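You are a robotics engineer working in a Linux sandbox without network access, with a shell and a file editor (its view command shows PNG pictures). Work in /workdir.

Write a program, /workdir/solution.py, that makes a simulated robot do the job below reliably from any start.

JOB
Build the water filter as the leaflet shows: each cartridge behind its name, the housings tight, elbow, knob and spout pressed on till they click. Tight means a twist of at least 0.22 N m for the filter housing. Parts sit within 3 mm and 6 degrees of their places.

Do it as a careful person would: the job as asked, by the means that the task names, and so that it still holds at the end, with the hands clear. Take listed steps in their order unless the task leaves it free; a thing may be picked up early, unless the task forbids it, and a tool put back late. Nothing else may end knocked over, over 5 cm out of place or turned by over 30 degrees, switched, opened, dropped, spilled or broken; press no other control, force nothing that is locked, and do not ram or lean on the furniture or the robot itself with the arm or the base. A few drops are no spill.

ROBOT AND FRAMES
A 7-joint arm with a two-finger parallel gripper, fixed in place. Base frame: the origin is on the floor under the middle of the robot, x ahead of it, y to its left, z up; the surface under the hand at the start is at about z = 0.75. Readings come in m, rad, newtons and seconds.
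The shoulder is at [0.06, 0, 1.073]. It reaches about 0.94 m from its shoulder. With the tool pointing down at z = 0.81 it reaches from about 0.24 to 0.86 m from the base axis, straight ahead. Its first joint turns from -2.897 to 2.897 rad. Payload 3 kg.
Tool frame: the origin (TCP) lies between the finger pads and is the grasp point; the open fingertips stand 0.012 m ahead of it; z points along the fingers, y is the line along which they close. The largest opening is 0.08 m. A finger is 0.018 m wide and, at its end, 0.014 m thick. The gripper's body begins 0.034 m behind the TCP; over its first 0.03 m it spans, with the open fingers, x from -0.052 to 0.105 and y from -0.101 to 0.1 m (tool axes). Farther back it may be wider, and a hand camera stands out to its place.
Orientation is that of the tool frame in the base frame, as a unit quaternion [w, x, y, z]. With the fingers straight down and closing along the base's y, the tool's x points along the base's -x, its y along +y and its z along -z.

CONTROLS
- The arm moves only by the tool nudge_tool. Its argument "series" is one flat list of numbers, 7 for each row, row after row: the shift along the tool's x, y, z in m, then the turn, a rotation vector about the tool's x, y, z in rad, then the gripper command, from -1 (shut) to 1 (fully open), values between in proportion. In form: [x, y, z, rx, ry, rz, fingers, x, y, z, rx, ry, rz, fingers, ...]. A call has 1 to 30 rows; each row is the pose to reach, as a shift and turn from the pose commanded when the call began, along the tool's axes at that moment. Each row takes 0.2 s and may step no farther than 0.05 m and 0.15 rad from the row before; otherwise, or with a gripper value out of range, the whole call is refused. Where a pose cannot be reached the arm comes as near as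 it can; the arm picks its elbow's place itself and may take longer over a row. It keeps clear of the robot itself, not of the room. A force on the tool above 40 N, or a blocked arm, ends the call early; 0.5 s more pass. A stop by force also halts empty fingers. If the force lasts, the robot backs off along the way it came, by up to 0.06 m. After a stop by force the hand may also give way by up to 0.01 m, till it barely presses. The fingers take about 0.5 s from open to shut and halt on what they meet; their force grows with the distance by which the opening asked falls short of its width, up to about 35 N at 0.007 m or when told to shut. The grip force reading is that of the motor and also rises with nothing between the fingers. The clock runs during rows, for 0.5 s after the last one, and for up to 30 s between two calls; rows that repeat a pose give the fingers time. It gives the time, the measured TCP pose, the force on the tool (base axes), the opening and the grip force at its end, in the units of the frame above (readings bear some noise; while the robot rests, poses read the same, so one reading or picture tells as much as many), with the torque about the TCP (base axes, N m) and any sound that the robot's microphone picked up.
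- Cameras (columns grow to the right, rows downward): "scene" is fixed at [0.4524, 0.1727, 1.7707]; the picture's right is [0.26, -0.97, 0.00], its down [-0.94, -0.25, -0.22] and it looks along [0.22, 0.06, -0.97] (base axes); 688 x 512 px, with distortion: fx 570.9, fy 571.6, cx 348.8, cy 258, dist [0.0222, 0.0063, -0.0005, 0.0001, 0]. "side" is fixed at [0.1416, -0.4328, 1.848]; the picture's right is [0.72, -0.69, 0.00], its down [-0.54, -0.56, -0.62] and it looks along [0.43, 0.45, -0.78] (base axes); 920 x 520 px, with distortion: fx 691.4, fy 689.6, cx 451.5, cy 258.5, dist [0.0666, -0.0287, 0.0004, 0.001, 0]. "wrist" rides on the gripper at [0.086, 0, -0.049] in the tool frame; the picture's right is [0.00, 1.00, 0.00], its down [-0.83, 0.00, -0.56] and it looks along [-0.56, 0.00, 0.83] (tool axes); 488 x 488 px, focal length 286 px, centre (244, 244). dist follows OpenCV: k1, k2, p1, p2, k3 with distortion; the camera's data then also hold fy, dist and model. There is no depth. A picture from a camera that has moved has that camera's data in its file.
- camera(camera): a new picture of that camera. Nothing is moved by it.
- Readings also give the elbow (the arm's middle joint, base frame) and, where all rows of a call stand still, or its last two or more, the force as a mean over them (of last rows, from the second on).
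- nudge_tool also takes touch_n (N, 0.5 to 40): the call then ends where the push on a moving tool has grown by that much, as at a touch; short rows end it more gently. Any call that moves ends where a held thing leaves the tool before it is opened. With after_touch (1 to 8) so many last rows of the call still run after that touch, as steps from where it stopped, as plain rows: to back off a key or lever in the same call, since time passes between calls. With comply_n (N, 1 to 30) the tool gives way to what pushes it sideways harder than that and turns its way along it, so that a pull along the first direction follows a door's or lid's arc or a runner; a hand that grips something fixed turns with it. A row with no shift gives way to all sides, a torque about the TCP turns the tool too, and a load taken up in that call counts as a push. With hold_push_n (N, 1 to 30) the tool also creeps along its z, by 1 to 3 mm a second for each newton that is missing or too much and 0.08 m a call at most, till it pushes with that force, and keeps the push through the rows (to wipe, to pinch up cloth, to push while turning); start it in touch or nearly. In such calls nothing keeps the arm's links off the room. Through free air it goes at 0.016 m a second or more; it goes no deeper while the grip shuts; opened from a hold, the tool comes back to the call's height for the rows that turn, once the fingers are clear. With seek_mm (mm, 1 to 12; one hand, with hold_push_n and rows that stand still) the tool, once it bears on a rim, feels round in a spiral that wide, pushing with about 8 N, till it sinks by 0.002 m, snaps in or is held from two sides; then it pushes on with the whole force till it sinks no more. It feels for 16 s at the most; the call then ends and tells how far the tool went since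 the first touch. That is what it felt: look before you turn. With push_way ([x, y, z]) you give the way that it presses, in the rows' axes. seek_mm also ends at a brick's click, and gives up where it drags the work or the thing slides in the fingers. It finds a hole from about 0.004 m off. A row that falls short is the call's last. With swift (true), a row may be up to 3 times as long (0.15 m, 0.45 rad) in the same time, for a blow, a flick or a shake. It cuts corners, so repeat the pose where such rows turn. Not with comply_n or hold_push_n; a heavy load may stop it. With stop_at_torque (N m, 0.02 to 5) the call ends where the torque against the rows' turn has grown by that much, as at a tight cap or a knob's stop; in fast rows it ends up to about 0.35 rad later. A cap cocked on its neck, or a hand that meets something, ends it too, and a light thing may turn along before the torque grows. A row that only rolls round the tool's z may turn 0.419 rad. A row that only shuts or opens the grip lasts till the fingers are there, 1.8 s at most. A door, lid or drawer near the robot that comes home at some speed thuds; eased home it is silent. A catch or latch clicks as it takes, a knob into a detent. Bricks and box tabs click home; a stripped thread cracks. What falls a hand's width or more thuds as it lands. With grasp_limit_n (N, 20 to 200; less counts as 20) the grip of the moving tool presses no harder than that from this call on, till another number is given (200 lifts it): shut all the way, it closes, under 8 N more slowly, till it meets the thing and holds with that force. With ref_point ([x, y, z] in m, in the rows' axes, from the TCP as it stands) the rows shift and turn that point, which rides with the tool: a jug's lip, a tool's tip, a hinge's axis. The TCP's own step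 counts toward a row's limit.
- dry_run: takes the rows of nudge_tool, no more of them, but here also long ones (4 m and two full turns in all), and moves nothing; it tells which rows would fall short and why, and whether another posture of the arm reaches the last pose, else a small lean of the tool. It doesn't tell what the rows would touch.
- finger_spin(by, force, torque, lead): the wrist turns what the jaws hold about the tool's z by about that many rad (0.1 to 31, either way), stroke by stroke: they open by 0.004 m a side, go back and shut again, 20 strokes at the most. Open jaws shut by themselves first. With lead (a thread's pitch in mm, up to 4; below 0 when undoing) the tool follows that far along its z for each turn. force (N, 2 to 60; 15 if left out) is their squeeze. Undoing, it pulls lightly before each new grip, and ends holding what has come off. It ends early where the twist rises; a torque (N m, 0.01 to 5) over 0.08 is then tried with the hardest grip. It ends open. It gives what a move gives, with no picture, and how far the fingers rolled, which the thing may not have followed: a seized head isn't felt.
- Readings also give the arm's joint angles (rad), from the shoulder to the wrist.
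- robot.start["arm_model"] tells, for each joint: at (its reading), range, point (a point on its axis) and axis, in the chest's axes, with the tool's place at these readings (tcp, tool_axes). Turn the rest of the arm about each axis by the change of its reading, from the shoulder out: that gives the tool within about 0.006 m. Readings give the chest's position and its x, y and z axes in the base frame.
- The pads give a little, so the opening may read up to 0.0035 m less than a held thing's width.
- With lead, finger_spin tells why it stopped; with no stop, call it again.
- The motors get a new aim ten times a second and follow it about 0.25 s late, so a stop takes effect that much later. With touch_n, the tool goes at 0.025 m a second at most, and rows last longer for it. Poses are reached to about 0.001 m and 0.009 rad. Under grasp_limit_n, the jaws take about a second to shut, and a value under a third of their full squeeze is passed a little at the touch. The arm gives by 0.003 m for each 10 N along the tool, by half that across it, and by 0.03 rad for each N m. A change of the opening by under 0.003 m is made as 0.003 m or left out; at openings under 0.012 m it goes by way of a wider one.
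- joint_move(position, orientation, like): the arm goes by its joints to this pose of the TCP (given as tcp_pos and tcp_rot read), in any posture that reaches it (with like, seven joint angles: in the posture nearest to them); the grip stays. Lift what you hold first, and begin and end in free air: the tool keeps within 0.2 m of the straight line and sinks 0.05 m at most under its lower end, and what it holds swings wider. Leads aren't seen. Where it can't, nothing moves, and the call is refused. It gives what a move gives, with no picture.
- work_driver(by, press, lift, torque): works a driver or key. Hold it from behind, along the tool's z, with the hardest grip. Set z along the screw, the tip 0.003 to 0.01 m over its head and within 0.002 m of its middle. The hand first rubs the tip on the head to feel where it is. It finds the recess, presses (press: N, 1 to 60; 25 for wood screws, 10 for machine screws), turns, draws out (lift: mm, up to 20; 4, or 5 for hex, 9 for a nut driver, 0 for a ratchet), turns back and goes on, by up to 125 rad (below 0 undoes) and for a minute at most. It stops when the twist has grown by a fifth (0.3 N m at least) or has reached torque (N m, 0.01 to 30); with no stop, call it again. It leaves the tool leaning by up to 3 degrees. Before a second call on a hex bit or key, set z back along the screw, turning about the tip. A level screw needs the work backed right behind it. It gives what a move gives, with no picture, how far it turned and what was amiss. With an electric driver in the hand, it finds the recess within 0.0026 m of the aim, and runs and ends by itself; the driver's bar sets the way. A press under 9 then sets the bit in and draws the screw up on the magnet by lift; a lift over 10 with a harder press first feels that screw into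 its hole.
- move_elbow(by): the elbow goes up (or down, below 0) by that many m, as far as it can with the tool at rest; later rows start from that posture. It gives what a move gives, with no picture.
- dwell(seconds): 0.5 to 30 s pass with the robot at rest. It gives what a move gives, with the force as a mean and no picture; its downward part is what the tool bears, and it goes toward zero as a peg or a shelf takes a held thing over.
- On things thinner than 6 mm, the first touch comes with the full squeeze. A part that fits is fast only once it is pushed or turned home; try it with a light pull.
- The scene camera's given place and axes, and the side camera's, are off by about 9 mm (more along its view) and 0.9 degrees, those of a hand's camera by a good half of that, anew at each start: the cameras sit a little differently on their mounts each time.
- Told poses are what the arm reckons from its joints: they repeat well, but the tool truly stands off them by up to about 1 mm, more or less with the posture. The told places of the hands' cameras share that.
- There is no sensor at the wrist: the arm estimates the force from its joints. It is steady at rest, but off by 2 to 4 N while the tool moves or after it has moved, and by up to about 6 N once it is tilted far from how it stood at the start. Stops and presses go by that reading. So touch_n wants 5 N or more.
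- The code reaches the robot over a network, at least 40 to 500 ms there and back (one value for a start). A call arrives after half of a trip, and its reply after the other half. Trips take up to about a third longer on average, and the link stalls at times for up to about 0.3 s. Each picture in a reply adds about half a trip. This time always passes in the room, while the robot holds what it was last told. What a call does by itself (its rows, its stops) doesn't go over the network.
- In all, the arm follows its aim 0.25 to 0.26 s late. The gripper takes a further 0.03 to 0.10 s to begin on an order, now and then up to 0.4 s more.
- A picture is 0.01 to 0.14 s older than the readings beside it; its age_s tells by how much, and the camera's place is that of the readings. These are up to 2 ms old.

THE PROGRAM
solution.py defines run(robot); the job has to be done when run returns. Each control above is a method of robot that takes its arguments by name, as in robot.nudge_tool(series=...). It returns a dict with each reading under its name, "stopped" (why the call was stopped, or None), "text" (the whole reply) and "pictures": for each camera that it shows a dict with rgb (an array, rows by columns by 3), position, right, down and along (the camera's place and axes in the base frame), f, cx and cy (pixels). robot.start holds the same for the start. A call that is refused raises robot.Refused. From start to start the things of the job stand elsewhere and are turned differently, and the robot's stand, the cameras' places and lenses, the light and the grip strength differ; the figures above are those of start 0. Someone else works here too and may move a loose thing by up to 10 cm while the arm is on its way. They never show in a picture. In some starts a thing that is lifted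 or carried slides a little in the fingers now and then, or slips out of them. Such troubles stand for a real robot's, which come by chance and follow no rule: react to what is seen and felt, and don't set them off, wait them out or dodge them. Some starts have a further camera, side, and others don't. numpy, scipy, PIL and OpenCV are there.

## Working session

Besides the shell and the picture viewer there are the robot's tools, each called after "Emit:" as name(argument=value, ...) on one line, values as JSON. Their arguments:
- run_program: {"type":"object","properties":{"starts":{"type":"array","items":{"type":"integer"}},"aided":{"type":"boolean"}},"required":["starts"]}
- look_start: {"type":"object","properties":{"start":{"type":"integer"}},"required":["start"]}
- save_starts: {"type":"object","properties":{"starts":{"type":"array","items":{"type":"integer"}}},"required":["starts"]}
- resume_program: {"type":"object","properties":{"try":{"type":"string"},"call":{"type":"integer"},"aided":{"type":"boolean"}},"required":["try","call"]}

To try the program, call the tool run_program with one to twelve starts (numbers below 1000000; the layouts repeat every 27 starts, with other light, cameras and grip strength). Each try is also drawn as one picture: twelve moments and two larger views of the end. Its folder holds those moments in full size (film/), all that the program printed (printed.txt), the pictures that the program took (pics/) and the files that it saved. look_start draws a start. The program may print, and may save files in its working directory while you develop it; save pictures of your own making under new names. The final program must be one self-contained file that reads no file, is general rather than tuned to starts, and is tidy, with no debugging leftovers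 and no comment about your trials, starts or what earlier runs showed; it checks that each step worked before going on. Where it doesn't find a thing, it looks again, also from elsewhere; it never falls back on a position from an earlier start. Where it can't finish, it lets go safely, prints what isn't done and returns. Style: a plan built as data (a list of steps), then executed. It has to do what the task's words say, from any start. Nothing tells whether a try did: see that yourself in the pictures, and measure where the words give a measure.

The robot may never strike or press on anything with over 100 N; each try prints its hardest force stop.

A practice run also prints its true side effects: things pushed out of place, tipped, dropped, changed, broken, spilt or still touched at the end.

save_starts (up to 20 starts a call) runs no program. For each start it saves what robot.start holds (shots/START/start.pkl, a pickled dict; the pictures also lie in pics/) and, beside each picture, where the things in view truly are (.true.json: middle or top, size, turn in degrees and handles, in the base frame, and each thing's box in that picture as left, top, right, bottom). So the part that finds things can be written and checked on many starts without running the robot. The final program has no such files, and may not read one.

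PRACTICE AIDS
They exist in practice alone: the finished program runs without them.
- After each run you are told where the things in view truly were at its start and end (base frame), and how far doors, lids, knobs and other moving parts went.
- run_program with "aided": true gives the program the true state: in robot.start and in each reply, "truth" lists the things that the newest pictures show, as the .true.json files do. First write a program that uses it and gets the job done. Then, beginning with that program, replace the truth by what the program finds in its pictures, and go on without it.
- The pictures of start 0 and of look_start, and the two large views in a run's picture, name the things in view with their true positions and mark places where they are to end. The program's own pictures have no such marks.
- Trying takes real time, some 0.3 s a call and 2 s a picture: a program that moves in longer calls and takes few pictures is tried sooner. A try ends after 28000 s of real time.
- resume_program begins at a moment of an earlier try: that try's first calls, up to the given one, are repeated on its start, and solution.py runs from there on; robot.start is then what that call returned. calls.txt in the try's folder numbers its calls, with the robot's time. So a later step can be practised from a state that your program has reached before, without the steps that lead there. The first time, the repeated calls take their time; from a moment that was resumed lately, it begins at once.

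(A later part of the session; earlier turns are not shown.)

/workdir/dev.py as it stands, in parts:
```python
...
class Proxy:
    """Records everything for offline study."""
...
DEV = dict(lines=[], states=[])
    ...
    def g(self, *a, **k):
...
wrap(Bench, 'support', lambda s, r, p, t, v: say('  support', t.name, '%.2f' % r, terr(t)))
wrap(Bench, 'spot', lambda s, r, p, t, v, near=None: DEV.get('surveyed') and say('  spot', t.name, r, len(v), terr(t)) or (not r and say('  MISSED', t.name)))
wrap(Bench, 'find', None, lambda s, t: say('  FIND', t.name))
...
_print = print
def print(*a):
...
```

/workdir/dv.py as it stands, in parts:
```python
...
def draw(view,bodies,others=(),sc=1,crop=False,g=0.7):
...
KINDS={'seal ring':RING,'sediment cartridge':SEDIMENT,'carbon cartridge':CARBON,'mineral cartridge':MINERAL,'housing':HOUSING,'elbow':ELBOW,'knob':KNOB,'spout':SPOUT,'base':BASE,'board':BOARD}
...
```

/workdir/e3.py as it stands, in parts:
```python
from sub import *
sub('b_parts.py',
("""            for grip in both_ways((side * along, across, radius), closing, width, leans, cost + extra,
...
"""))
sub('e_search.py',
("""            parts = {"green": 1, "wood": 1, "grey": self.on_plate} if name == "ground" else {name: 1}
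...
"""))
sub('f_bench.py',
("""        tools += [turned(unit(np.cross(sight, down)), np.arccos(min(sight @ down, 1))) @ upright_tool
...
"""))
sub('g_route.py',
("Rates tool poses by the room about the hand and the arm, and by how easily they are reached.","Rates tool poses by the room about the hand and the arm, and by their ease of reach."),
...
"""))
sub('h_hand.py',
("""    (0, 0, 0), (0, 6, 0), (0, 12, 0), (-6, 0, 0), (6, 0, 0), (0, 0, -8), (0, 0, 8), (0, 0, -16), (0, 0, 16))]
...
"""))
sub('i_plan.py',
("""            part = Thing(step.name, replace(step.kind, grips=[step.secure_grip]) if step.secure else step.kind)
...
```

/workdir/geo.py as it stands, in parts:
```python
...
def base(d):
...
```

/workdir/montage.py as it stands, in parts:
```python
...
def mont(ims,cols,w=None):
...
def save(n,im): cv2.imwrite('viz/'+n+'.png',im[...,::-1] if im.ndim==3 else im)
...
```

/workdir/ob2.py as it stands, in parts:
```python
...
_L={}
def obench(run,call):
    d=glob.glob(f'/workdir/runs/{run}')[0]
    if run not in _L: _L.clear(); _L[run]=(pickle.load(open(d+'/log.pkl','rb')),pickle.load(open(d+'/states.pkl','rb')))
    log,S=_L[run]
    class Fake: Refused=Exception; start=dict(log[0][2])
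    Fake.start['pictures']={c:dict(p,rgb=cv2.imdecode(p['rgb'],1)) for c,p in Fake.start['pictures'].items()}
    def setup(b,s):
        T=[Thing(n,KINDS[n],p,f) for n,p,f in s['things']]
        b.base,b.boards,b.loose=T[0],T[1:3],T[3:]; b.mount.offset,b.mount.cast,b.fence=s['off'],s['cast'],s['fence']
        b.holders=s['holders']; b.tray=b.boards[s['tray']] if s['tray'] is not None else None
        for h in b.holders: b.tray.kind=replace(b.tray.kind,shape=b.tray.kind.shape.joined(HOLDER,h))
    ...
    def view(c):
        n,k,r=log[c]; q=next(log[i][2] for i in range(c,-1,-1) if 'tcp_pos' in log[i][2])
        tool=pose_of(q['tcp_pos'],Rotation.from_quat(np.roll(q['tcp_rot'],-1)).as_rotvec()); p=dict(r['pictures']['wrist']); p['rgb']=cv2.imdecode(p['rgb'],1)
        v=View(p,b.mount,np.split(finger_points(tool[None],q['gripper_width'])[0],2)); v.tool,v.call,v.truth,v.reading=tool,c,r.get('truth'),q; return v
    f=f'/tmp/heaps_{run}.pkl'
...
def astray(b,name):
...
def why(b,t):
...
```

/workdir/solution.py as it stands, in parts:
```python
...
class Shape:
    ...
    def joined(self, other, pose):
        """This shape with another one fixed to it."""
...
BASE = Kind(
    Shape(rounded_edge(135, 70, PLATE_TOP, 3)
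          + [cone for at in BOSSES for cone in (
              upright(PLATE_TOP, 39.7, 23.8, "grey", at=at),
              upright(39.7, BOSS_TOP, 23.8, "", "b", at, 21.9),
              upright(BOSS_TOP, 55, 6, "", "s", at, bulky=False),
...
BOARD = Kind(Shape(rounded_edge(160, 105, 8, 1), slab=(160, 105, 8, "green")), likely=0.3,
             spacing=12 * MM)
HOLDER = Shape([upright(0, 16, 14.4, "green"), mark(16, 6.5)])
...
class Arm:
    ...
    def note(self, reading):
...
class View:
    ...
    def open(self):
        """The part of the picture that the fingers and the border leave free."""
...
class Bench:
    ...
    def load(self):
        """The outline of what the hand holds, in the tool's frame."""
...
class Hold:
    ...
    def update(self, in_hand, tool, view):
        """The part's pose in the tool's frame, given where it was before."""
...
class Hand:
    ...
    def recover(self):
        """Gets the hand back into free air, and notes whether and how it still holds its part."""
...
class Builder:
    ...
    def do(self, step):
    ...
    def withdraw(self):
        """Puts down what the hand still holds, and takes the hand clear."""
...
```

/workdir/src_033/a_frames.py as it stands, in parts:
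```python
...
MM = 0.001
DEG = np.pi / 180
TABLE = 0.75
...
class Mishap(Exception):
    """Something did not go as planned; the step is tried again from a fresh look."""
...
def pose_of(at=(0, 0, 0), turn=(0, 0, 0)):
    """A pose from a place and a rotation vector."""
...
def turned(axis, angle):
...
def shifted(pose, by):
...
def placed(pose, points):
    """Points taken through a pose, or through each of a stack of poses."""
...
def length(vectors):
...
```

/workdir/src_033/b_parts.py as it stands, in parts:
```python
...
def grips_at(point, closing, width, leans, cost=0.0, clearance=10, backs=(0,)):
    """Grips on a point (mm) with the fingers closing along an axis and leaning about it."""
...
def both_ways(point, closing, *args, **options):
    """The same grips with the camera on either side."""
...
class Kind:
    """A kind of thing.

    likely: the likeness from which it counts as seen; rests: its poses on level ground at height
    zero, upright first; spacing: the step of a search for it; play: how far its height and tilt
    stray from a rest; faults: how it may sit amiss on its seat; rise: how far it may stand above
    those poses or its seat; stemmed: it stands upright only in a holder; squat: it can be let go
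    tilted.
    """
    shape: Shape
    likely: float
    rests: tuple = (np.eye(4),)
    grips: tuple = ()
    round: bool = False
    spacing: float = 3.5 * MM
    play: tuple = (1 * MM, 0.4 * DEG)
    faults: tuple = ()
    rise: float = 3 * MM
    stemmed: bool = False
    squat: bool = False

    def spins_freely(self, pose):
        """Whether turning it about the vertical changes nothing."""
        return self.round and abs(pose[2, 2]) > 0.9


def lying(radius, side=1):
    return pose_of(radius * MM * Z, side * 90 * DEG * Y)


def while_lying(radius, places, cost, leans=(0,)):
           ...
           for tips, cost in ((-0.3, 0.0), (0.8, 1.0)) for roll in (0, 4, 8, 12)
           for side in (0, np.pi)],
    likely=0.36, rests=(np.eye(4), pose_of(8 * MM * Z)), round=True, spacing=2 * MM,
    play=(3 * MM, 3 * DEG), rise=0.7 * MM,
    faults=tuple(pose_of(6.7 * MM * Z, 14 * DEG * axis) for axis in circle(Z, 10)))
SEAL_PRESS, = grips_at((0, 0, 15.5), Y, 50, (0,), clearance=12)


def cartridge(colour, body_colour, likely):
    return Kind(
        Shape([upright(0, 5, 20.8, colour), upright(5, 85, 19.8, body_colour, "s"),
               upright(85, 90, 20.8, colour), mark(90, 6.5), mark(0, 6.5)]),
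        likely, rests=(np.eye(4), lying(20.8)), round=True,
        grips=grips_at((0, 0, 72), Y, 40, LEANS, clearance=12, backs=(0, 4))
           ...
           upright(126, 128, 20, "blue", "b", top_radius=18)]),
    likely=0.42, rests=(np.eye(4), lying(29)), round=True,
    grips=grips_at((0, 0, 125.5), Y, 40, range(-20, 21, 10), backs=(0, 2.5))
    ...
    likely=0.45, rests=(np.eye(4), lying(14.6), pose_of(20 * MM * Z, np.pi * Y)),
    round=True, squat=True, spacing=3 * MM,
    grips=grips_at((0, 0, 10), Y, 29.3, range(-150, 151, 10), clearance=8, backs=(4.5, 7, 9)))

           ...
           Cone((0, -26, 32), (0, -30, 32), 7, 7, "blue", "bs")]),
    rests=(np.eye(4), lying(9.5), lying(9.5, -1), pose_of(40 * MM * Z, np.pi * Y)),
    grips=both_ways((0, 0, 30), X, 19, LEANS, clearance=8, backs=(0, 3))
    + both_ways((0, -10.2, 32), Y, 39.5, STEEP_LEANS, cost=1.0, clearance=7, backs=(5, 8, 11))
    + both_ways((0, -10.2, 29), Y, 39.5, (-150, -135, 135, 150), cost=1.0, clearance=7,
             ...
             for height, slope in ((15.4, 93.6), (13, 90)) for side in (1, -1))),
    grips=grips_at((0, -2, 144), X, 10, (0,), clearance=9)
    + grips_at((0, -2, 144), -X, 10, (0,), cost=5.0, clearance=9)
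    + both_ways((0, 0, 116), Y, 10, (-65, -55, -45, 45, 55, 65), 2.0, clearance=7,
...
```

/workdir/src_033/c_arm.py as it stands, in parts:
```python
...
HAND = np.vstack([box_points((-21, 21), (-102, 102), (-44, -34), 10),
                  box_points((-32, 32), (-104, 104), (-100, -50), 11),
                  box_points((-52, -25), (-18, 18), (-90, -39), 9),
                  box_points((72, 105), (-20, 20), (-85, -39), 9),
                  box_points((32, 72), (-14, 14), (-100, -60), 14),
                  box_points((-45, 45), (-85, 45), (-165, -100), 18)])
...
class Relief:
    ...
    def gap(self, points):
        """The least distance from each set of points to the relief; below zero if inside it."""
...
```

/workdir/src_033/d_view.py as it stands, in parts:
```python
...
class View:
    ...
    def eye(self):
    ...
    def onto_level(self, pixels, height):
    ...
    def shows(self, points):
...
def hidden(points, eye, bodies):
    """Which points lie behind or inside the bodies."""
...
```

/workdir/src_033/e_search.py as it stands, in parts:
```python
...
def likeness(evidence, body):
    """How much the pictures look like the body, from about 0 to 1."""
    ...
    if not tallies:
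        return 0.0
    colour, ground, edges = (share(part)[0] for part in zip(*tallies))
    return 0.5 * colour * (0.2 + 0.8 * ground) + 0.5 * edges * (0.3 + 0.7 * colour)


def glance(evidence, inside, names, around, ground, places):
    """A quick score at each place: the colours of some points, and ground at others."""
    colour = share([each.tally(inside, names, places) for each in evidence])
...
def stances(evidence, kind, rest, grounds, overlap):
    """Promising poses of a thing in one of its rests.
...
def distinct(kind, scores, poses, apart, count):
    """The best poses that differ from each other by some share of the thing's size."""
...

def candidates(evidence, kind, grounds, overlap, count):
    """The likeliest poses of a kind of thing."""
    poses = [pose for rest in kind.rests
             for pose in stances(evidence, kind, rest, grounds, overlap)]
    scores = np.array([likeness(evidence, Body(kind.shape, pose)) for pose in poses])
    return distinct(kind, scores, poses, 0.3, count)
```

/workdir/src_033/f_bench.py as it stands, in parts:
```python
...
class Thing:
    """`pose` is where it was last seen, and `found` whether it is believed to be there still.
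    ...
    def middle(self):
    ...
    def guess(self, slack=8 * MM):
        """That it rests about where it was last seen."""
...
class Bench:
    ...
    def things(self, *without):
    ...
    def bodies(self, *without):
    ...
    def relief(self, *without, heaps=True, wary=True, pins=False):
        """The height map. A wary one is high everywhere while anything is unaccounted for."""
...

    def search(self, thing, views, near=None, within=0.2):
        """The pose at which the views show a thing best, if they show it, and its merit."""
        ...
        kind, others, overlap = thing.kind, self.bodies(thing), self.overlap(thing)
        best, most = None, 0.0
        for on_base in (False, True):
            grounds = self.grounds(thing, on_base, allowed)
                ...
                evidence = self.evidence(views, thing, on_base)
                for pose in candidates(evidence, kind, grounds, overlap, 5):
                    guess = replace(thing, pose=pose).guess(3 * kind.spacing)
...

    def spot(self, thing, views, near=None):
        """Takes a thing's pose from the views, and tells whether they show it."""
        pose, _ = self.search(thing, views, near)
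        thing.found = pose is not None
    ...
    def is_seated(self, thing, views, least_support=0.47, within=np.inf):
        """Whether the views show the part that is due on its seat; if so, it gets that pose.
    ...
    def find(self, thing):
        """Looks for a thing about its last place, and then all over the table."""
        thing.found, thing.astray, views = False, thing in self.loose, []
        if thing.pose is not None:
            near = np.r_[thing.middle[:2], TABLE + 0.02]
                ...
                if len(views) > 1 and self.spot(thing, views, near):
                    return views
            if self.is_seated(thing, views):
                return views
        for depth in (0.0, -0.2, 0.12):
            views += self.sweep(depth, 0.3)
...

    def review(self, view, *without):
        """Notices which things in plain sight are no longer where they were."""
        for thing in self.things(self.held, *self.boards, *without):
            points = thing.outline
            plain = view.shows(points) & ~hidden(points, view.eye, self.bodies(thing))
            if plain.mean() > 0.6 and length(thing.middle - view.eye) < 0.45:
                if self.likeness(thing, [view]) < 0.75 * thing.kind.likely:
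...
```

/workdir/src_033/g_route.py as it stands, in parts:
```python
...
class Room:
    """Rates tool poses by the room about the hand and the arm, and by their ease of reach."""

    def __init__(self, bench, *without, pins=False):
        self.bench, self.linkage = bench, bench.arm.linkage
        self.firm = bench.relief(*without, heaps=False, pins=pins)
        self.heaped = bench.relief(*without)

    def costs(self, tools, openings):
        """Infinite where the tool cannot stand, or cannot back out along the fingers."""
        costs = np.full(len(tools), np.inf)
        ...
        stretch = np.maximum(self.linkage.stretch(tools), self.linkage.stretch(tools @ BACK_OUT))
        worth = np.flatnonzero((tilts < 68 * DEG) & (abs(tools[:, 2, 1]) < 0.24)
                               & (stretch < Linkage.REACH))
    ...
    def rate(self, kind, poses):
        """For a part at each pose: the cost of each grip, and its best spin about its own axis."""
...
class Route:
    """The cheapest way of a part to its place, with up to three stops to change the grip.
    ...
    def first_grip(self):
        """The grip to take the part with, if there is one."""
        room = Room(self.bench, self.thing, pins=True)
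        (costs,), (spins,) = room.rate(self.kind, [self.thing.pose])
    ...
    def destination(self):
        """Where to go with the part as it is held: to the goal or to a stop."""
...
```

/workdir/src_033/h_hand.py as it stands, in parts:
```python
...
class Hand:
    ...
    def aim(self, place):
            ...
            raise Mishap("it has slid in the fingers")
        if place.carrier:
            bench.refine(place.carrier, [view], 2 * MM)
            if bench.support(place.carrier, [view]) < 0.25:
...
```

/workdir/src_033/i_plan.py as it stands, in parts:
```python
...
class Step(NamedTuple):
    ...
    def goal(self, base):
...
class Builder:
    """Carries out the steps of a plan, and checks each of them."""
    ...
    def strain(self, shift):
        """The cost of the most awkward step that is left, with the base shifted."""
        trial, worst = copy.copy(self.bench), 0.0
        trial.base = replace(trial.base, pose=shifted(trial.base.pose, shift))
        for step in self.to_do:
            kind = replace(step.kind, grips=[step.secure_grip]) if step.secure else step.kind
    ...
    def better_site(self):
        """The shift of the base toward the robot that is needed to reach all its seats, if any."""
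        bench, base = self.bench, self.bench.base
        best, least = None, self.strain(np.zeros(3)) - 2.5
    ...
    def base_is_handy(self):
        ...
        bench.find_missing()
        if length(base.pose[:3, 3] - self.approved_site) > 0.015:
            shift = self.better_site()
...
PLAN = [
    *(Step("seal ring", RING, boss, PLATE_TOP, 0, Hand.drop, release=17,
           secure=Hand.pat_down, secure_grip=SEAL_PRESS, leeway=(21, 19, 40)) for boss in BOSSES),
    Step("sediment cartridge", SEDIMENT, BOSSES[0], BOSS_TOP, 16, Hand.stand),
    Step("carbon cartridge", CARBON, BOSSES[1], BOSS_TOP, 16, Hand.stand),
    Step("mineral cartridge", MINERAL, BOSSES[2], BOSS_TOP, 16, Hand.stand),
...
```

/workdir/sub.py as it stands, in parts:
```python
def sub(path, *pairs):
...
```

```bash
cd /workdir; export OMP_NUM_THREADS=1; cat > e4.py <<'EOF'
from sub import *
sub('b_parts.py',
("""    zero, upright first; spacing: the step of a search for it; play: how far its height and tilt
    stray from a rest; faults: how it may sit amiss on its seat; rise: how far it may stand above
    those poses or its seat; stemmed: it stands upright only in a holder; squat: it can be let go
    tilted.
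""","""    zero, upright first; slants: its tilts (degrees) when it leans on something; spacing: the step
    of a search for it; play: how far its height and tilt stray from a rest; faults: how it may sit
    amiss on its seat; rise: how far it may stand above those poses or its seat; stemmed: it stands
    upright only in a holder; squat: it can be let go tilted.
"""),
("""    grips: tuple = ()
    round""","""    slants: tuple = ()
    grips: tuple = ()
    round"""),
("""        return self.round and abs(pose[2, 2]) > 0.9
""","""        return self.round and abs(pose[2, 2]) > 0.9

    @property
    def leaning_rests(self):
        tilts = [turned(Y, slant * DEG) for slant in self.slants]
        return [shifted(tilt, -placed(tilt, self.shape.skin)[:, 2].min() * Z) for tilt in tilts]
"""),
("""           for side in (0, np.pi)],
    likely=0.36, rests=(np.eye(4), pose_of(8 * MM * Z)), round=True, spacing=2 * MM,
    play=(3 * MM, 3 * DEG), rise=0.7 * MM,
""","""           for side in (0, np.pi)]
    + [grip._replace(tool=pose_of((0, 27 * MM, 2 * MM), -roll * DEG * X) @ grip.tool)
       for roll in (25, 40) for grip in both_ways((0, 0, 0), Y, 4.4, (-25, 0, 25), 4.0, 7, (8,))],
    likely=0.36, rests=(np.eye(4), pose_of(8 * MM * Z)), slants=(30, 45, 60, 75), round=True,
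    squat=True, spacing=2 * MM, play=(3 * MM, 3 * DEG), rise=0.7 * MM,
"""),
("likely, rests=(np.eye(4), lying(20.8)), round=True,","likely, rests=(np.eye(4), lying(20.8)), slants=(30, 45, 60, 75), round=True,"),
("likely=0.42, rests=(np.eye(4), lying(29)), round=True,","likely=0.42, rests=(np.eye(4), lying(29)), slants=(30, 50, 70, 110, 130), round=True,"),
("""    round=True, squat=True, spacing=3 * MM,
    grips=grips_at((0, 0, 10)""","""    slants=(40, 65, 115, 140), round=True, squat=True, spacing=3 * MM,
    grips=grips_at((0, 0, 10)"""),
("""    rests=(np.eye(4), lying(9.5), lying(9.5, -1), pose_of(40 * MM * Z, np.pi * Y)),
""","""    rests=(np.eye(4), lying(9.5), lying(9.5, -1), pose_of(40 * MM * Z, np.pi * Y)),
    slants=(-135, -55, 55, 135),
"""),
("""    grips=grips_at((0, -2, 144), X, 10, (0,), clearance=9)
""","""    slants=(-108, -76, 76, 108),
    grips=grips_at((0, -2, 144), X, 10, (0,), clearance=9)
"""))
sub('e_search.py',
("""def candidates(evidence, kind, grounds, overlap, count):
    \"\"\"The likeliest poses of a kind of thing.\"\"\"
    poses = [pose for rest in kind.rests
             for pose in stances(evidence, kind, rest, grounds, overlap)]
""","""def candidates(evidence, kind, rests, grounds, overlap, count):
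    \"\"\"The likeliest poses of a kind of thing.\"\"\"
    poses = [pose for rest in rests for pose in stances(evidence, kind, rest, grounds, overlap)]
"""))
sub('f_bench.py',
("def search(self, thing, views, near=None, within=0.2):","def search(self, thing, views, near=None, within=0.2, leaning=False):"),
("""        best, most = None, 0.0
        for on_base""","""        rests, best, most = kind.leaning_rests if leaning else kind.rests, None, 0.0
        for on_base"""),
("candidates(evidence, kind, grounds, overlap, 5)","candidates(evidence, kind, rests, grounds, overlap, 5)"),
("def spot(self, thing, views, near=None):","def spot(self, thing, views, near=None, leaning=False):"),
("pose, _ = self.search(thing, views, near)","pose, _ = self.search(thing, views, near, leaning=leaning)"),
("""        \"\"\"Looks for a thing about its last place, and then all over the table.\"\"\"
        thing.found, thing.astray, views = False, thing in self.loose, []
""","""        \"\"\"Looks for a thing about its last place, then all over the table, then for it leaning.\"\"\"
        thing.found, thing.astray, views, near = False, thing in self.loose, [], None
"""),
("""                return views
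        raise Mishap(f"the {thing.name} is nowhere to be seen")""","""                return views
        if thing.astray and near is not None and self.spot(thing, views[:4], near, leaning=True):
            return views[:4]
        raise Mishap(f"the {thing.name} is nowhere to be seen")"""),
("""    def review(self, view, *without):""","""    def share_in_sight(self, thing, view):
        points = thing.outline
        return (view.shows(points) & ~hidden(points, view.eye, self.bodies(thing))).mean()

    def review(self, view, *without):"""),
("""            points = thing.outline
            plain = view.shows(points) & ~hidden(points, view.eye, self.bodies(thing))
            if plain.mean() > 0.6 and length""","""            if self.share_in_sight(thing, view) > 0.6 and length"""))
sub('h_hand.py',("""        if place.carrier:
""","""        if place.carrier and bench.share_in_sight(place.carrier, view) > 0.1:
"""))
sub('g_route.py',
("""by their ease of reach.\"\"\"

    def __init__(self, bench, *without, pins=False):
        self.bench, self.linkage = bench, bench.arm.linkage
        self.firm = bench.relief(*without, heaps=False, pins=pins)
""","""by their ease of reach.

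    For `picking` a part up, the fingers may close more aslant, and have to miss the base's pins.\"\"\"

    def __init__(self, bench, *without, picking=False):
        self.bench, self.linkage = bench, bench.arm.linkage
        self.most_roll = 0.72 if picking else 0.24
        self.firm = bench.relief(*without, heaps=False, pins=picking)
"""),
("(abs(tools[:, 2, 1]) < 0.24)","(abs(tools[:, 2, 1]) < self.most_roll)"),
("Room(self.bench, self.thing, pins=True)","Room(self.bench, self.thing, picking=True)"))
EOF
python e4.py; sed -i 's/pins=True/picking=True/; s/<.24/<.72/' ob2.py; sed -i 's/lambda s, r, p, t, v, near=None: DEV/lambda s, r, p, t, v, *a, **k: DEV/' dev.py
cat > t57.py <<'EOF'
from ob2 import *
for run,call,name in [('033_start108',661,'hou'),('033_start113',305,'seal'),('033_start113',525,'min'),('033_start113',871,'hou'),('033_start113',1255,'spout'),('033_start117',837,'elbow'),('033_start117',724,'hou')]:
    b=obench(run,call); t=astray(b,name); b.due=t
    step=[s for s in PLAN if s.kind is t.kind][-1]
    t0=time.time(); R=Route(b,t,step.goal(b.base)); g=R.first_grip(); 
    print(run,call,name,why(b,t),'%.1fs'%(time.time()-t0))
    if g:
        T=t.pose@g.tool; room=Room(b,t,picking=True); print('   tool z',T[:3,2],'y',T[:3,1],'w',g.width,g.opening,'cost',room.costs(T[None],np.array([g.opening])),'heap gap %.3f'%room.heaped.gap(placed(T,HAND)))
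        b.held,b.grip=t,g; b.arm.pose=shifted(T,.025*Z); p=Route(b,t,step.goal(b.base)).destination(); print('   to',p.carrier and p.carrier.name,p.pose[:3,2],(p.pose@g.tool)[:3,2])
EOF
python t57.py; grep -n "support housing\|hold" runs/033_start117/trace.txt | sed -n 1,1p
```

```text
033_start108 661 hou [np.int64(572), np.int64(472), np.int64(254), np.int64(4), np.int64(0), np.int64(0), np.float64(inf)] 1.2s
033_start113 305 seal [np.int64(542), np.int64(424), np.int64(86), np.int64(48), np.int64(45), np.int64(45), np.float64(0.5)] 2.9s
   tool z [-0.08  -0.179 -0.981] y [-0.564  0.819 -0.104] w 0.0044 0.0184 cost [0.54] heap gap 0.022
   to None [-0.5    0.     0.866] [-0.235  0.257 -0.937]
033_start113 525 min [np.int64(636), np.int64(524), np.int64(200), np.int64(30), np.int64(0), np.int64(0), np.float64(inf)] 0.7s
033_start113 871 hou [np.int64(576), np.int64(472), np.int64(382), np.int64(48), np.int64(38), np.int64(36), np.float64(1.1)] 2.0s
   tool z [-0.013  0.259 -0.966] y [ 0.081 -0.962 -0.259] w 0.0565 0.0645 cost [1.114] heap gap 0.022
   to None [0.866 0.5   0.   ] [ 0.  0. -1.]
033_start113 1255 spout [np.int64(126), np.int64(126), np.int64(96), np.int64(46), np.int64(46), np.int64(39), np.float64(1.2)] 3.8s
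   tool z [ 0.235 -0.157 -0.959] y [-0.89   0.363 -0.277] w 0.01 0.026000000000000002 cost [1.391] heap gap 0.022
   to None [ 0.998  0.    -0.063] [-0.063  0.    -0.998]
033_start117 837 elbow [np.int64(24), np.int64(24), np.int64(24), np.int64(8), np.int64(5), np.int64(4), np.float64(2.1)] 9.5s
   tool z [ 0.285 -0.447 -0.848] y [0.958 0.101 0.269] w 0.0395 0.0535 cost [4.761] heap gap 0.006
   to None [ 0.866  0.    -0.5  ] [ 0.5   -0.    -0.866]
033_start117 724 hou [np.int64(576), np.int64(472), np.int64(256), np.int64(82), np.int64(1), np.int64(1), np.float64(16.2)] 2.0s
   tool z [ 0.045  0.698 -0.715] y [ 0.998 -0.065 -0.   ] w 0.0565 0.0645 cost [16.23] heap gap -0.053
   to None [0.5   0.866 0.   ] [ 0.354  0.612 -0.707]
14:[65]   hold [-0.0, 0.8, -0.1] [-0.0, 0.0, -0.3] sup 0.42 err[0.4, -1.0, 0.3] z0.79 t1
```

```bash
cd /workdir; export OMP_NUM_THREADS=1; cat > e5.py <<'EOF'
from sub import *
sub('i_plan.py',
("""        trial, worst = copy.copy(self.bench), 0.0
        trial.base = replace(trial.base, pose=shifted(trial.base.pose, shift))
""","""        trial, due, worst = copy.copy(self.bench), self.bench.due, 0.0
        trial.base = replace(trial.base, pose=shifted(trial.base.pose, shift))
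        if due.astray:
            worst = Room(trial, due, picking=True).rate(due.kind, [due.pose])[0].min() - 5
"""),
("""        \"\"\"The shift of the base toward the robot that is needed to reach all its seats, if any.\"\"\"
""","""        \"\"\"The shift of the base that is needed to reach its seats or a part behind it, if any.\"\"\"
"""),
("if length(base.pose[:3, 3] - self.approved_site) > 0.015:","if bench.due.astray or length(base.pose[:3, 3] - self.approved_site) > 0.015:"))
EOF
python e5.py
cat > t58.py <<'EOF'
from ob2 import *
for run,call,name,k in [('033_start108',661,'hou',8),('033_start113',525,'min',5),('033_start117',724,'hou',8),('033_start113',871,'hou',8)]:
    b=obench(run,call); t=astray(b,name); b.due=t; t.astray=True
    B=Builder(b.robot,PLAN); B.bench,B.arm=b,b.arm; B.to_do=PLAN[k:]
    t0=time.time(); s=B.better_site(); print(run,call,B.strain(np.zeros(3)),s,s is not None and B.strain(s),'%.0fs'%(time.time()-t0))
    (c,),_=Room(b).rate(b.base.kind,[b.base.pose]); c+=[g.cost for g in b.base.kind.grips]
    print('   base grips',[(round(b.base.kind.grips[i].width*1000),round(float(c[i]),1)) for i in np.argsort(c)[:4]])
EOF
python t58.py
```

```text
033_start108 661 200.0 [-0.065 -0.047  0.   ] 2.565550463122068 8s
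   base grips [(8, 9.8), (8, 14.7), (48, inf), (48, inf)]
033_start113 525 200.0 [-0.098 -0.069  0.   ] 3.840925142879556 28s
   base grips [(8, 8.5), (23, 12.5), (23, 12.8), (8, 13.5)]
033_start117 724 11.22986574603275 [-0.04   0.003  0.   ] 3.5745701409198656 5s
   base grips [(8, 9.8), (23, 11.2), (23, 11.5), (8, 14.7)]
033_start113 871 5.050259894311331 None False 3s
   base grips [(8, 9.4), (23, 11.0), (23, 11.3), (23, 13.2)]
```

```bash
cd /workdir; export OMP_NUM_THREADS=1; cat > t59.py <<'EOF'
from ob2 import *
ims=[]
for run,call,name in [('033_start113',74,'seal'),('033_start123',361,'car')]:
    b=obench(run,call); t=[t for t in b.loose if not t.found][0]; t.astray=True
    cs=[c for c in b.cams if c>=call-4][:4]; V=[b.view(c) for c in cs]; near=np.r_[t.middle[:2],TABLE+.02]
    t0=time.time(); p,m=b.search(t,V,near,leaning=True); print(run,cs,m,'%.0fs'%(time.time()-t0))
    if p is not None:
        t.pose=p; t.found=True; tr=min([x for v in V for x in v.truth if name in x['name']],key=lambda x:length(t.middle-x['centre']))
        print('  err',1000*(t.middle-tr['centre']),'tilt',np.degrees(np.arccos(p[2,2])),tr['tilt'],b.likeness(t,V))
        ims+=[cv2.resize(np.uint8(draw(v,[t.body],crop=300)),(300,300)) for v in V]
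        b.due=t; step=[s for s in PLAN if s.kind is t.kind][0 if name=='seal' else -1]; print(why(b,t)); g=Route(b,t,step.goal(b.base)).first_grip(); print(g and (t.pose@g.tool)[:3,2])
    # false positives: the same search for a part that is not there
    for other in ('sediment cartridge','carbon cartridge','mineral cartridge','housing','elbow','knob','spout','seal ring'):
        x=Thing(other,KINDS[other],t.pose,False,True); t0=time.time(); p,m=b.search(x,V,near,leaning=True); print('     ',other,'%.2f'%m,'%.0fs'%(time.time()-t0),end='')
    print()
save('m',mont(ims,4))
EOF
python t59.py
```

```text
033_start113 [70, 74, 78, 81] 1.1264258862597554 3s
  err [ 0.006  1.372 -0.391] tilt 56.54948235233502 56 0.7724238413975286
[np.int64(532), np.int64(414), np.int64(82), np.int64(38), np.int64(36), np.int64(36), np.float64(0.6)]
[ 0.004 -0.183 -0.983]
      sediment cartridge 0.00 6s      carbon cartridge 0.00 8s      mineral cartridge 0.00 3s      housing 0.00 3s      elbow 0.00 3s      knob 0.00 0s      spout 0.00 11s      seal ring 0.00 5s
033_start123 [359, 361, 366, 370] 0.7474882597217082 5s
  err [-0.046  0.324  0.682] tilt 58.80103271739686 59 0.40536077707130586
[np.int64(732), np.int64(512), np.int64(482), np.int64(170), np.int64(76), np.int64(63), np.float64(0.5)]
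[-0.238  0.051 -0.97 ]
      sediment cartridge 0.00 5s      carbon cartridge 0.00 6s      mineral cartridge 0.00 2s      housing 0.00 5s      elbow 0.00 3s      knob 0.00 2s      spout 0.00 12s      seal ring 0.00 3s
```

View /workdir/viz/m.png

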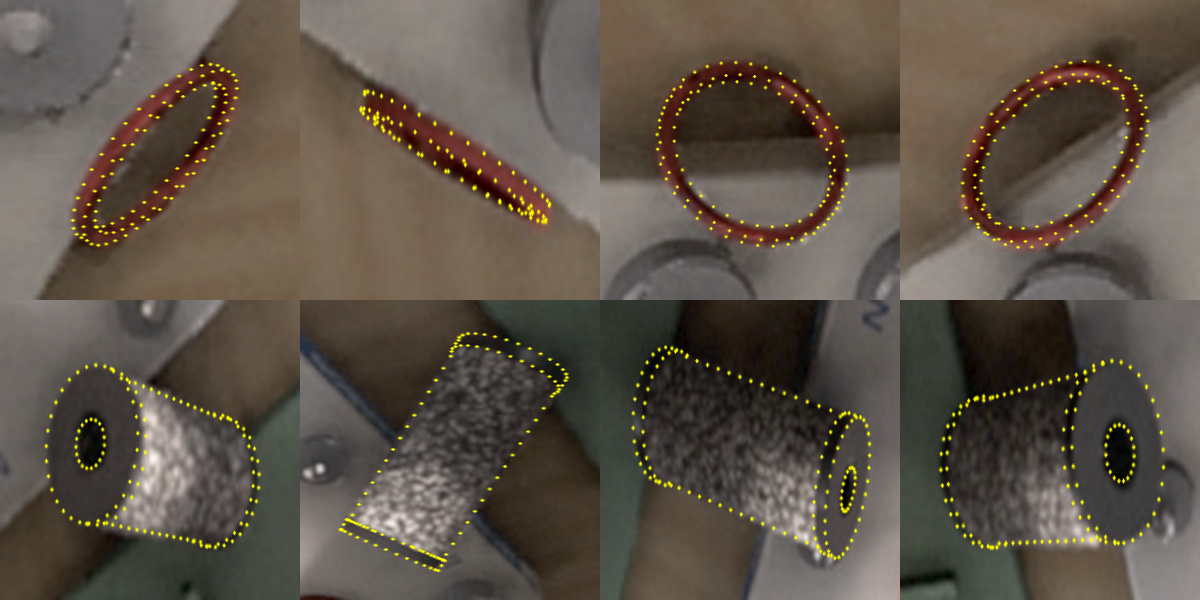

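```bash
cd /workdir; export OMP_NUM_THREADS=1; cat > resume.py <<'EOF'


# ---- resume from a stored moment ----
def run(robot):
    case = min((pickle.load(open(f, 'rb')) for f in __import__('glob').glob('/workdir/cases/*.pkl')), key=lambda c: abs(c['time'] - robot.start['time']))
    now = robot.start
    DEV['robot'] = robot = Proxy(robot); robot.start = case['start']; DEV['surveyed'] = 1
    K = {s.name: s.kind for s in PLAN}; K.update(base=BASE, board=BOARD)
    B = Builder(robot, PLAN); b = DEV['bench'] = B.bench; b.arm.note(now); b.arm.opening = now['gripper_width']
    T = [Thing(n, K[n], p, f) for n, p, f in case['things']]
    b.base, b.boards, b.loose = T[0], T[1:3], T[3:]
    b.mount.offset, b.mount.cast, b.fence, b.heaps, b.clear, b.holders = (case[k] for k in ('off', 'cast', 'fence', 'heaps', 'clear', 'holders'))
    b.tray = b.boards[case['tray']]
    for h in b.holders: b.tray.kind = replace(b.tray.kind, shape=b.tray.kind.shape.joined(HOLDER, h))
    for k in case['joined']: b.base.kind = replace(b.base.kind, shape=b.base.kind.shape.joined(PLAN[k].kind.shape, PLAN[k].seat))
    B.to_do = [PLAN[k] for k in case['steps']]; B.approved_site = b.base.pose[:3, 3].copy()
    try:
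        B.hand.recover()
        while B.to_do:
            ok = B.do(B.to_do[0]); _print(B.to_do.pop(0).name, ok)
            if not ok: break
        B.withdraw()
    except Exception:
        print(traceback.format_exc())
    pickle.dump(robot.log, open('log.pkl', 'wb')); pickle.dump(DEV['states'], open('states.pkl', 'wb'))
ATTEMPTS = 7
EOF
cat > mkcase.py <<'EOF'
from ob2 import *
import ob2
def mkcase(run,call,steps,drop=None):
    b=obench(run,call); log=ob2._L[run][0]; c=max(i for i in range(call+1) if log[i][0]=='nudge_tool'); s=[s for s in ob2._L[run][1] if s['call']<=call][-1]
    sk=b.base.kind.shape.skin; joined=[k for k,st in enumerate(PLAN) if KDTree(sk).query(placed(st.seat,st.kind.shape.outline))[0].max()<1e-6]
    os.makedirs('cases',exist_ok=True)
    pickle.dump(dict(s,time=log[c][2]['time'],start=b.robot.start,heaps=b.heaps,clear=b.clear,joined=joined,steps=steps),open(f'cases/{run}_{c}.pkl','wb'))
    print(run,c,'joined',joined,[(n[:3],f) for n,p,f in s['things'][3:]],s['held'],open(f'runs/{run}/calls.txt').read().split('\n')[c-1:c+1],log[c][2]['time'])
if __name__=='__main__':
    mkcase('033_start113',70,[0]); mkcase('033_start123',359,[4]); mkcase('033_start108',655,[8]); mkcase('033_start117',724,[8]); mkcase('033_start113',520,[5])
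EOF
python mkcase.py; cat src/*.py dev.py resume.py > solution.py
```

```text
033_start113 69 joined [] [('sea', False), ('sea', True), ('sea', True), ('sed', True), ('car', True), ('min', True), ('hou', True), ('hou', True), ('hou', True), ('elb', True), ('kno', True), ('spo', True)] None ['69 215.8 s nudge_tool', '70 215.9 s camera'] 215.8
033_start123 358 joined [0, 1, 2, 3] [('car', False), ('min', True), ('hou', True), ('hou', True), ('hou', True), ('elb', True), ('kno', True), ('spo', True)] None ['358 790.4 s nudge_tool', '359 790.4 s camera'] 790.4
033_start108 654 joined [0, 1, 2, 3, 4, 5, 6, 7] [('hou', False), ('elb', True), ('kno', True), ('spo', True)] None ['654 1575.3 s nudge_tool', '655 1575.4 s camera'] 1575.3
033_start117 723 joined [0, 1, 2, 4, 5, 6, 7] [('elb', True), ('kno', True), ('spo', True), ('hou', True)] None ['723 1877.5 s nudge_tool', '724 1877.6 s camera'] 1877.5
033_start113 519 joined [1, 3, 4] [('min', False), ('hou', True), ('hou', True), ('hou', True), ('elb', True), ('kno', True), ('spo', True)] None ['519 1182.1 s nudge_tool', '520 1182.3 s camera'] 1182.1
```

```bash
cd /workdir; sed -i "s/^    B.to_do = \[PLAN\[k\]/    for t in b.loose: t.astray = abs(t.pose[2, 2]) < 0.9 and t.kind is not SPOUT\n&/" resume.py; cat src/*.py dev.py resume.py > solution.py
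```

```text
(no output)
```

Emit:
resume_program(try="033_start113", call=69, aided=true)

```text
start 113: the program ran to its end; ended at 583 s after 163 calls; force stops 0; side effects: none; picture: runs/034_start113/film.png
truly, at the start (base frame, m): filter base middle [0.47, 0.528, 0.779], turned 3.0 degrees; seal ring middle [0.25, 0.637, 0.768], turned 135.0 degrees; sediment cartridge middle [0.317, 0.846, 0.803], turned 135.0 degrees; seal ring middle [0.319, 0.706, 0.768], turned 135.0 degrees; carbon cartridge middle [0.194, 0.718, 0.803], turned 29.0 degrees; seal ring middle [0.388, 0.776, 0.768], turned 135.0 degrees; mineral cartridge middle [0.264, 0.769, 0.803], turned -81.0 degrees; filter housing middle [0.572, 0.277, 0.822], turned 140.0 degrees; filter housing middle [0.634, 0.353, 0.822], turned 140.0 degrees; filter housing middle [0.697, 0.428, 0.822], turned 140.0 degrees; inlet elbow middle [0.645, 0.2, 0.78], turned -40.0 degrees; valve knob middle [0.708, 0.276, 0.768], turned 140.0 degrees; filter spout middle [0.765, 0.377, 0.767], turned -130.0 degrees; cartridge board middle [0.285, 0.74, 0.758], turned -45.0 degrees; napkin middle [0.108, 0.835, 0.77], its own corners [[0.14, 0.838, 0.751], [0.049, 0.736, 0.77], [0.038, 0.79, 0.814], [0.194, 0.949, 0.756]], 21% lying open
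truly, at the end (base frame, m): filter base middle [0.47, 0.528, 0.779], turned 3.0 degrees; seal ring middle [0.25, 0.637, 0.768], turned 135.0 degrees; sediment cartridge middle [0.317, 0.846, 0.803], turned 135.0 degrees; seal ring middle [0.319, 0.706, 0.768], turned 135.0 degrees; carbon cartridge middle [0.194, 0.718, 0.803], turned 29.0 degrees; seal ring middle [0.38, 0.552, 0.78], turned 155.0 degrees; mineral cartridge middle [0.264, 0.769, 0.803], turned -81.0 degrees; filter housing middle [0.572, 0.277, 0.822], turned 140.0 degrees; filter housing middle [0.634, 0.353, 0.822], turned 140.0 degrees; filter housing middle [0.697, 0.428, 0.822], turned 140.0 degrees; inlet elbow middle [0.645, 0.2, 0.78], turned -40.0 degrees; valve knob middle [0.708, 0.276, 0.768], turned 140.0 degrees; filter spout middle [0.765, 0.377, 0.767], turned -130.0 degrees; filter leaflet middle [0.656, 0.758, 0.883], turned -44.0 degrees; cartridge board middle [0.285, 0.74, 0.758], turned -45.0 degrees; housing board middle [0.671, 0.322, 0.762], turned -40.0 degrees
seal ring True
```

Emit:
resume_program(try="033_start108", call=654, aided=true)

```text
start 108: the program ran to its end; ended at 1843 s after 79 calls; force stops 0; side effects: none; picture: runs/035_start108/film.png
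truly, at the start (base frame, m): filter base middle [0.643, 0.201, 0.779], turned -17.0 degrees; seal ring middle [0.577, 0.424, 0.768], turned 90.0 degrees; sediment cartridge middle [0.773, 0.524, 0.803], turned 90.0 degrees; seal ring middle [0.675, 0.424, 0.768], turned 90.0 degrees; carbon cartridge middle [0.577, 0.524, 0.803], turned 90.0 degrees; seal ring middle [0.773, 0.424, 0.768], turned 90.0 degrees; mineral cartridge middle [0.675, 0.524, 0.803], turned 90.0 degrees; filter housing middle [0.562, -0.042, 0.822], turned 89.0 degrees; filter housing middle [0.643, -0.042, 0.822], turned 8.0 degrees; filter housing middle [0.771, -0.047, 0.822], turned 53.0 degrees; inlet elbow middle [0.53, -0.154, 0.767], turned -119.0 degrees; valve knob middle [0.628, -0.137, 0.768], turned -79.0 degrees; filter spout middle [0.742, -0.153, 0.844], turned -92.0 degrees; housing board middle [0.659, -0.092, 0.762], turned -91.0 degrees
truly, at the end (base frame, m): filter base middle [0.615, 0.211, 0.779], turned -24.0 degrees; seal ring middle [0.546, 0.272, 0.78], turned -13.0 degrees; sediment cartridge middle [0.547, 0.272, 0.837], turned -147.0 degrees; seal ring middle [0.627, 0.237, 0.78], turned 139.0 degrees; carbon cartridge middle [0.626, 0.236, 0.837], turned 121.0 degrees; seal ring middle [0.706, 0.201, 0.78], turned 148.0 degrees; mineral cartridge middle [0.706, 0.201, 0.837], turned -1.0 degrees; filter housing middle [0.626, 0.237, 0.846], turned 170.0 degrees; filter housing middle [0.546, 0.273, 0.846], turned -38.0 degrees; filter housing middle [0.707, 0.201, 0.846], turned 176.0 degrees; inlet elbow middle [0.53, -0.154, 0.767], turned -119.0 degrees; valve knob middle [0.628, -0.137, 0.768], turned -79.0 degrees; filter spout middle [0.741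, -0.153, 0.844], turned -92.0 degrees; filter leaflet middle [0.951, 0.193, 0.883], turned -90.0 degrees; cartridge board middle [0.675, 0.472, 0.758], turned -90.0 degrees; housing board middle [0.659, -0.092, 0.762], turned -91.0 degrees
housing True
```

```bash
cd /workdir; grep -v "nudge_tool" runs/034_start113/trace.txt | cut -c1-150 | head -40; echo; grep -v "strain" runs/035_start108/trace.txt | cut -c1-170 | head -50
```

```text
[1] STEP seal ring t=217 cpu 1 rss 100
[1]   FIND seal ring
[7]   spot seal ring False 2 err[-7.0, -13.9, 44.4] z0.741 t56
[7]   MISSED seal ring
[11]   spot seal ring False 3 err[-7.0, -13.9, 44.4] z0.741 t56
[11]   MISSED seal ring
[14]   spot seal ring False 4 err[-7.0, -13.9, 44.4] z0.741 t56
[14]   MISSED seal ring
[14]   seated? seal ring False 4 [0.34] err[-7.0, -13.9, 44.4] z0.741 t56
[19]     move_elbow {'by': 0.15} z=1.0628 F [0.5, 0.2, -0.8] w 0.0 out of reach, approached as far as the arm can: row 1
[34]   spot seal ring True 11 err[-0.7, 0.9, -0.2] z0.766 t0
[34]   strain [0.0, 0.0, 0.0] 0.1
[40]   stayed seal ring False 0.18 err[-0.9, 0.9, 0.2] z0.766 t0
[40]   FIND seal ring
[46]   spot seal ring False 2 err[-0.9, 0.9, 0.2] z0.766 t0
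[46]   MISSED seal ring
[49]   spot seal ring False 3 err[-0.9, 0.9, 0.2] z0.766 t0
[49]   MISSED seal ring
[53]   spot seal ring False 4 err[-0.9, 0.9, 0.2] z0.766 t0
[53]   MISSED seal ring
[53]   seated? seal ring False 4 [0.37] err[-0.9, 0.9, 0.2] z0.766 t0
[74]   spot seal ring True 11 err[-0.5, 1.1, -0.1] z0.766 t0
[78]   stayed seal ring False 0.21 err[-1.0, 1.0, 0.5] z0.766 t0
[78]   FIND seal ring
[84]   spot seal ring False 2 err[-1.0, 1.0, 0.5] z0.766 t0
[84]   MISSED seal ring
[87]   spot seal ring False 3 err[-1.0, 1.0, 0.5] z0.766 t0
[87]   MISSED seal ring
[91]   spot seal ring True 4 err[-1.2, -6.5, -2.4] z0.741 t56
[97]   stayed seal ring True 0.42 err[0.2, -3.4, -3.3] z0.741 t56
[97]   grasp seal ring w4 lean 12.8
[99]     move_elbow {'by': 0.15} z=0.9512 F [-1.4, 1.1, 0.0] w 0.018 out of reach, approached as far as the arm can: row 1
[102]   support seal ring 0.70 err[-0.4, 1.0, 0.1] z0.741 t56
[107]   grasped w=4.7 bias [1.0, -0.1, 0.5] [-1.2, 0.0, -0.5] 0.69
[109]   hold sup 0.74 err[0.3, 0.6, -0.1] z0.766 t55
[109]   bring to table lean 10.0
[115]   hold [0.0, -0.3, 1.3] [-1.0, 0.3, -0.1] sup 0.33 err[-1.0, -0.4, -0.3] z0.769 t31
[117]   hold [0.0, -0.3, 0.7] [-0.4, 0.1, 0.1] sup 0.54 err[-1.7, 0.1, -0.6] z0.754 t31
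[120]   feel left 2.6
[123]     move_elbow {'by': 0.15} z=0.8231 F [0.5, -0.6, -0.4] w 0.0186 out of reach, approached as far as the arm can: row 1

[1] STEP housing t=1577 cpu 3 rss 110
[1]   FIND housing
[6]   spot housing True 2 err[1.2, -1.3, -2.9] z0.744 t91
[11]   stayed base True 0.64 err[1.2, -0.4, -0.3]
[11]   grasp base w8 lean 20.1
[15]   support base 0.69 err[1.3, -0.6, -0.7]
[19]   grasped w=7.6 bias [-0.3, -0.1, -0.7] [-0.5, -0.0, -0.1] 0.68
[29]   stayed base True 0.65 err[1.0, 0.2, -0.2]
[35]   stayed housing True 0.66 err[1.1, -0.8, 0.3] z0.744 t91
[35]   grasp housing w57 lean 31.1
[37]     move_elbow {'by': 0.15} z=0.9755 F [-1.7, -0.4, -0.1] w 0.0767 out of reach, approached as far as the arm can: row 1
[41]   support housing 0.59 err[1.1, -1.2, -0.1] z0.744 t91
[46]   grasped w=56.5 bias [-0.9, 0.8, 0.3] [0.5, 0.2, 0.0] 0.59
[48]   hold sup 0.53 err[0.5, -1.5, -0.1] z0.77 t90
[48]   bring to base lean 60.2
[52]   hold sup 0.47 err[0.9, -1.5, 0.1] z0.903 t1
[52]   support base 0.68 err[-0.4, -0.3, -0.6]
[55]   hold sup 0.44 err[0.8, -1.4, -0.2] z0.887 t0
[55]   support base 0.76 err[-0.5, -0.8, -0.4]
[58]   hold sup 0.46 err[0.4, -1.5, -0.5] z0.8 t0
[58]   support base 0.75 err[-0.1, -0.6, -0.6]
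[60]     nudge_tool {'touch_n': 8.0} z=0.8931 F [-0.2, 1.6, 1.3] w 0.0565 stopped in row 4: TOUCH
[61]     nudge_tool {'touch_n': 8.0} z=0.8931 F [0.3, 1.8, 0.9] w 0.0565 stopped in row 2: TOUCH
[61]   feel left 4.7
[65]     move_elbow {'by': 0.15} z=0.9131 F [0.4, 1.6, 1.2] w 0.0594 out of reach, approached as far as the arm can: row 1
[69]     finger_spin {'by': 16, 'force': 30, 'torque': 0.32, 'lead': 3.0} z=0.9106 F [-0.3, -1.9, 0.0] w 0.0587 fingers rolled: 16.005 | strokes: 6
[70]     finger_spin {'by': 16, 'force': 30, 'torque': 0.32, 'lead': 3.0} z=0.9098 F [-0.6, -1.3, -1.9] w 0.059 fingers rolled: 2.967 | strokes: 3 | stopped: the twist at
[78]   seated? housing True 2 [0.77] err[0.8, -0.6, 0.2] z0.782 t0
[78]   inspect housing [0.4, 0.9] 0.3 sup [0.77] err[0.8, -0.6, 0.2] z0.782 t0
```

```bash
cd /workdir; export OMP_NUM_THREADS=1; grep -v "nudge_tool\|move_elbow" runs/034_start113/trace.txt | cut -c1-150 | tail -n +38 | head -20; grep strain runs/035_start108/trace.txt | head
cat > e6.py <<'EOF'
from sub import *
sub('f_bench.py',
("""            if self.is_seated(thing, views):
                return views
""","""            if self.is_seated(thing, views) or self.spot(thing, views, near, leaning=True):
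                return views
"""),
("""        if thing.astray and near is not None and self.spot(thing, views[:4], near, leaning=True):
            return views[:4]
""",""),
("""        \"\"\"Looks for a thing about its last place, then all over the table, then for it leaning.\"\"\"
        thing.found, thing.astray, views, near = False, thing in self.loose, [], None
""","""        \"\"\"Looks for a thing about its last place, and then all over the table.\"\"\"
        thing.found, thing.astray, views = False, thing in self.loose, []
"""),
("""            return 0.0
        return score + 0.5 * guess.support
""","""            return 0.0
        middle = replace(thing, pose=guess.pose).middle
        if any(other.kind is thing.kind and length(other.middle - middle) < 6 * MM
               for other in self.things(thing)):
            return 0.0
        return score + 0.5 * guess.support
"""))
sub('e_search.py',("""    return distinct(kind, scores, poses, 0.3, count)""","""    return distinct(kind, scores, poses, 0.3, count)"""))
EOF
python e6.py
cat > t60.py <<'EOF'
from ob2 import *
import ob2
for run in sys.argv[1:]:
    tr=open(f'runs/{run}/trace.txt').read(); calls=[int(c) for c in re.findall(r'\[(\d+)\]   spot \w+ ?\w* True 2',tr)][1::3][:4]
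    for call in calls:
        b=obench(run,call+6); cs=[c for c in b.cams if c<=call][-2:]+[c for c in b.cams if c>call][:2]; V=[b.view(c) for c in cs]
        near=V[0].onto_level(np.array([[244,300.]]),TABLE)[0]; out=[]
        if b.base.found: 
          for other in ('sediment cartridge','carbon cartridge','mineral cartridge','housing','elbow','knob','spout','seal ring','base'):
            x=Thing(other,KINDS[other],None,False,True); p,m=b.search(x,V,near,leaning=True)
            if m: 
                x.pose=p; t=min([t for v in V for t in v.truth if 'centre' in t],key=lambda t:length(x.middle-t['centre'])); out.append((other,round(m,2),t['name'],int(1000*length(x.middle-t['centre'])),round(b.search(x,V,near)[1],2)))
        print(run,call,[t.name[:3] for t in b.loose if not t.found],out,flush=True)
EOF
(python t60.py 033_start108 033_start117 > o1.txt 2>&1 & python t60.py 033_start123 033_start113 > o2.txt 2>&1; wait); cat o1.txt o2.txt
```

```text
[125]   stayed seal ring True 0.81 err[0.1, 0.5, 0.5] z0.75 t0
[125]   grasp seal ring w4 lean 1.1
[130]   support seal ring 0.75 err[0.3, 0.7, 0.1] z0.75 t0
[134]   grasped w=3.7 bias [-0.9, -0.3, 1.0] [0.7, -2.7, 1.1] 0.66
[136]   hold [0.0, -0.0, 0.4] [-0.4, -1.0, -0.2] sup 0.48 err[-0.1, 1.1, -0.3] z0.774 t2
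[136]   bring to base lean 0.9
[139]   hold [0.0, 0.3, -1.9] [0.2, -2.5, 1.3] sup 0.23 err[-1.3, 1.7, -0.6] z0.816 t2
[139]   support base 0.68 err[-0.7, 0.2, 0.8]
[141]   hold sup 0.64 err[-1.1, 1.7, 0.3] z0.797 t4
[141]   support base 0.65 err[-0.5, 0.2, 0.6]
[162]   seated? seal ring True 2 [0.65] err[-0.6, 0.5, 0.3] z0.778 t0
[162]   inspect seal ring [0.6, -0.3] 0.4 sup [0.65] err[-0.6, 0.5, 0.3] z0.778 t0
[6]   strain [0.0, 0.0, 0.0] 200.0
[6]   strain [-37.3, 14.4, 0.0] 0.1
[29]   strain [0.0, 0.0, 0.0] 0.1
033_start108 157 [] []
033_start108 357 [] []
033_start108 518 [] [('spout', np.float64(0.6), 'filter housing', 303, np.float64(0.72))]
033_start108 733 [] [('spout', np.float64(0.66), 'seal ring', 58, np.float64(0.62))]
033_start117 145 ['sea'] [('spout', np.float64(0.64), 'mineral cartridge', 39, 0.0), ('seal ring', np.float64(0.88), 'seal ring', 3, 0.0)]
033_start117 470 [] []
033_start117 584 [] []
033_start117 831 [] []
033_start123 149 [] []
033_start123 507 [] []
033_start123 750 [] [('carbon cartridge', np.float64(0.6), 'filter housing', 315, 0.0)]
033_start123 993 [] []
033_start113 370 [] []
033_start113 589 [] [('mineral cartridge', np.float64(0.95), 'mineral cartridge', 2, np.float64(0.99)), ('seal ring', np.float64(0.98), 'seal ring', 1, 0.0)]
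033_start113 801 [] [('knob', np.float64(0.68), 'carbon cartridge', 36, 0.0)]
033_start113 945 [] [('housing', np.float64(1.0), 'filter housing', 1, np.float64(0.9)), ('seal ring', np.float64(0.91), 'seal ring', 9, np.float64(0.72))]
```

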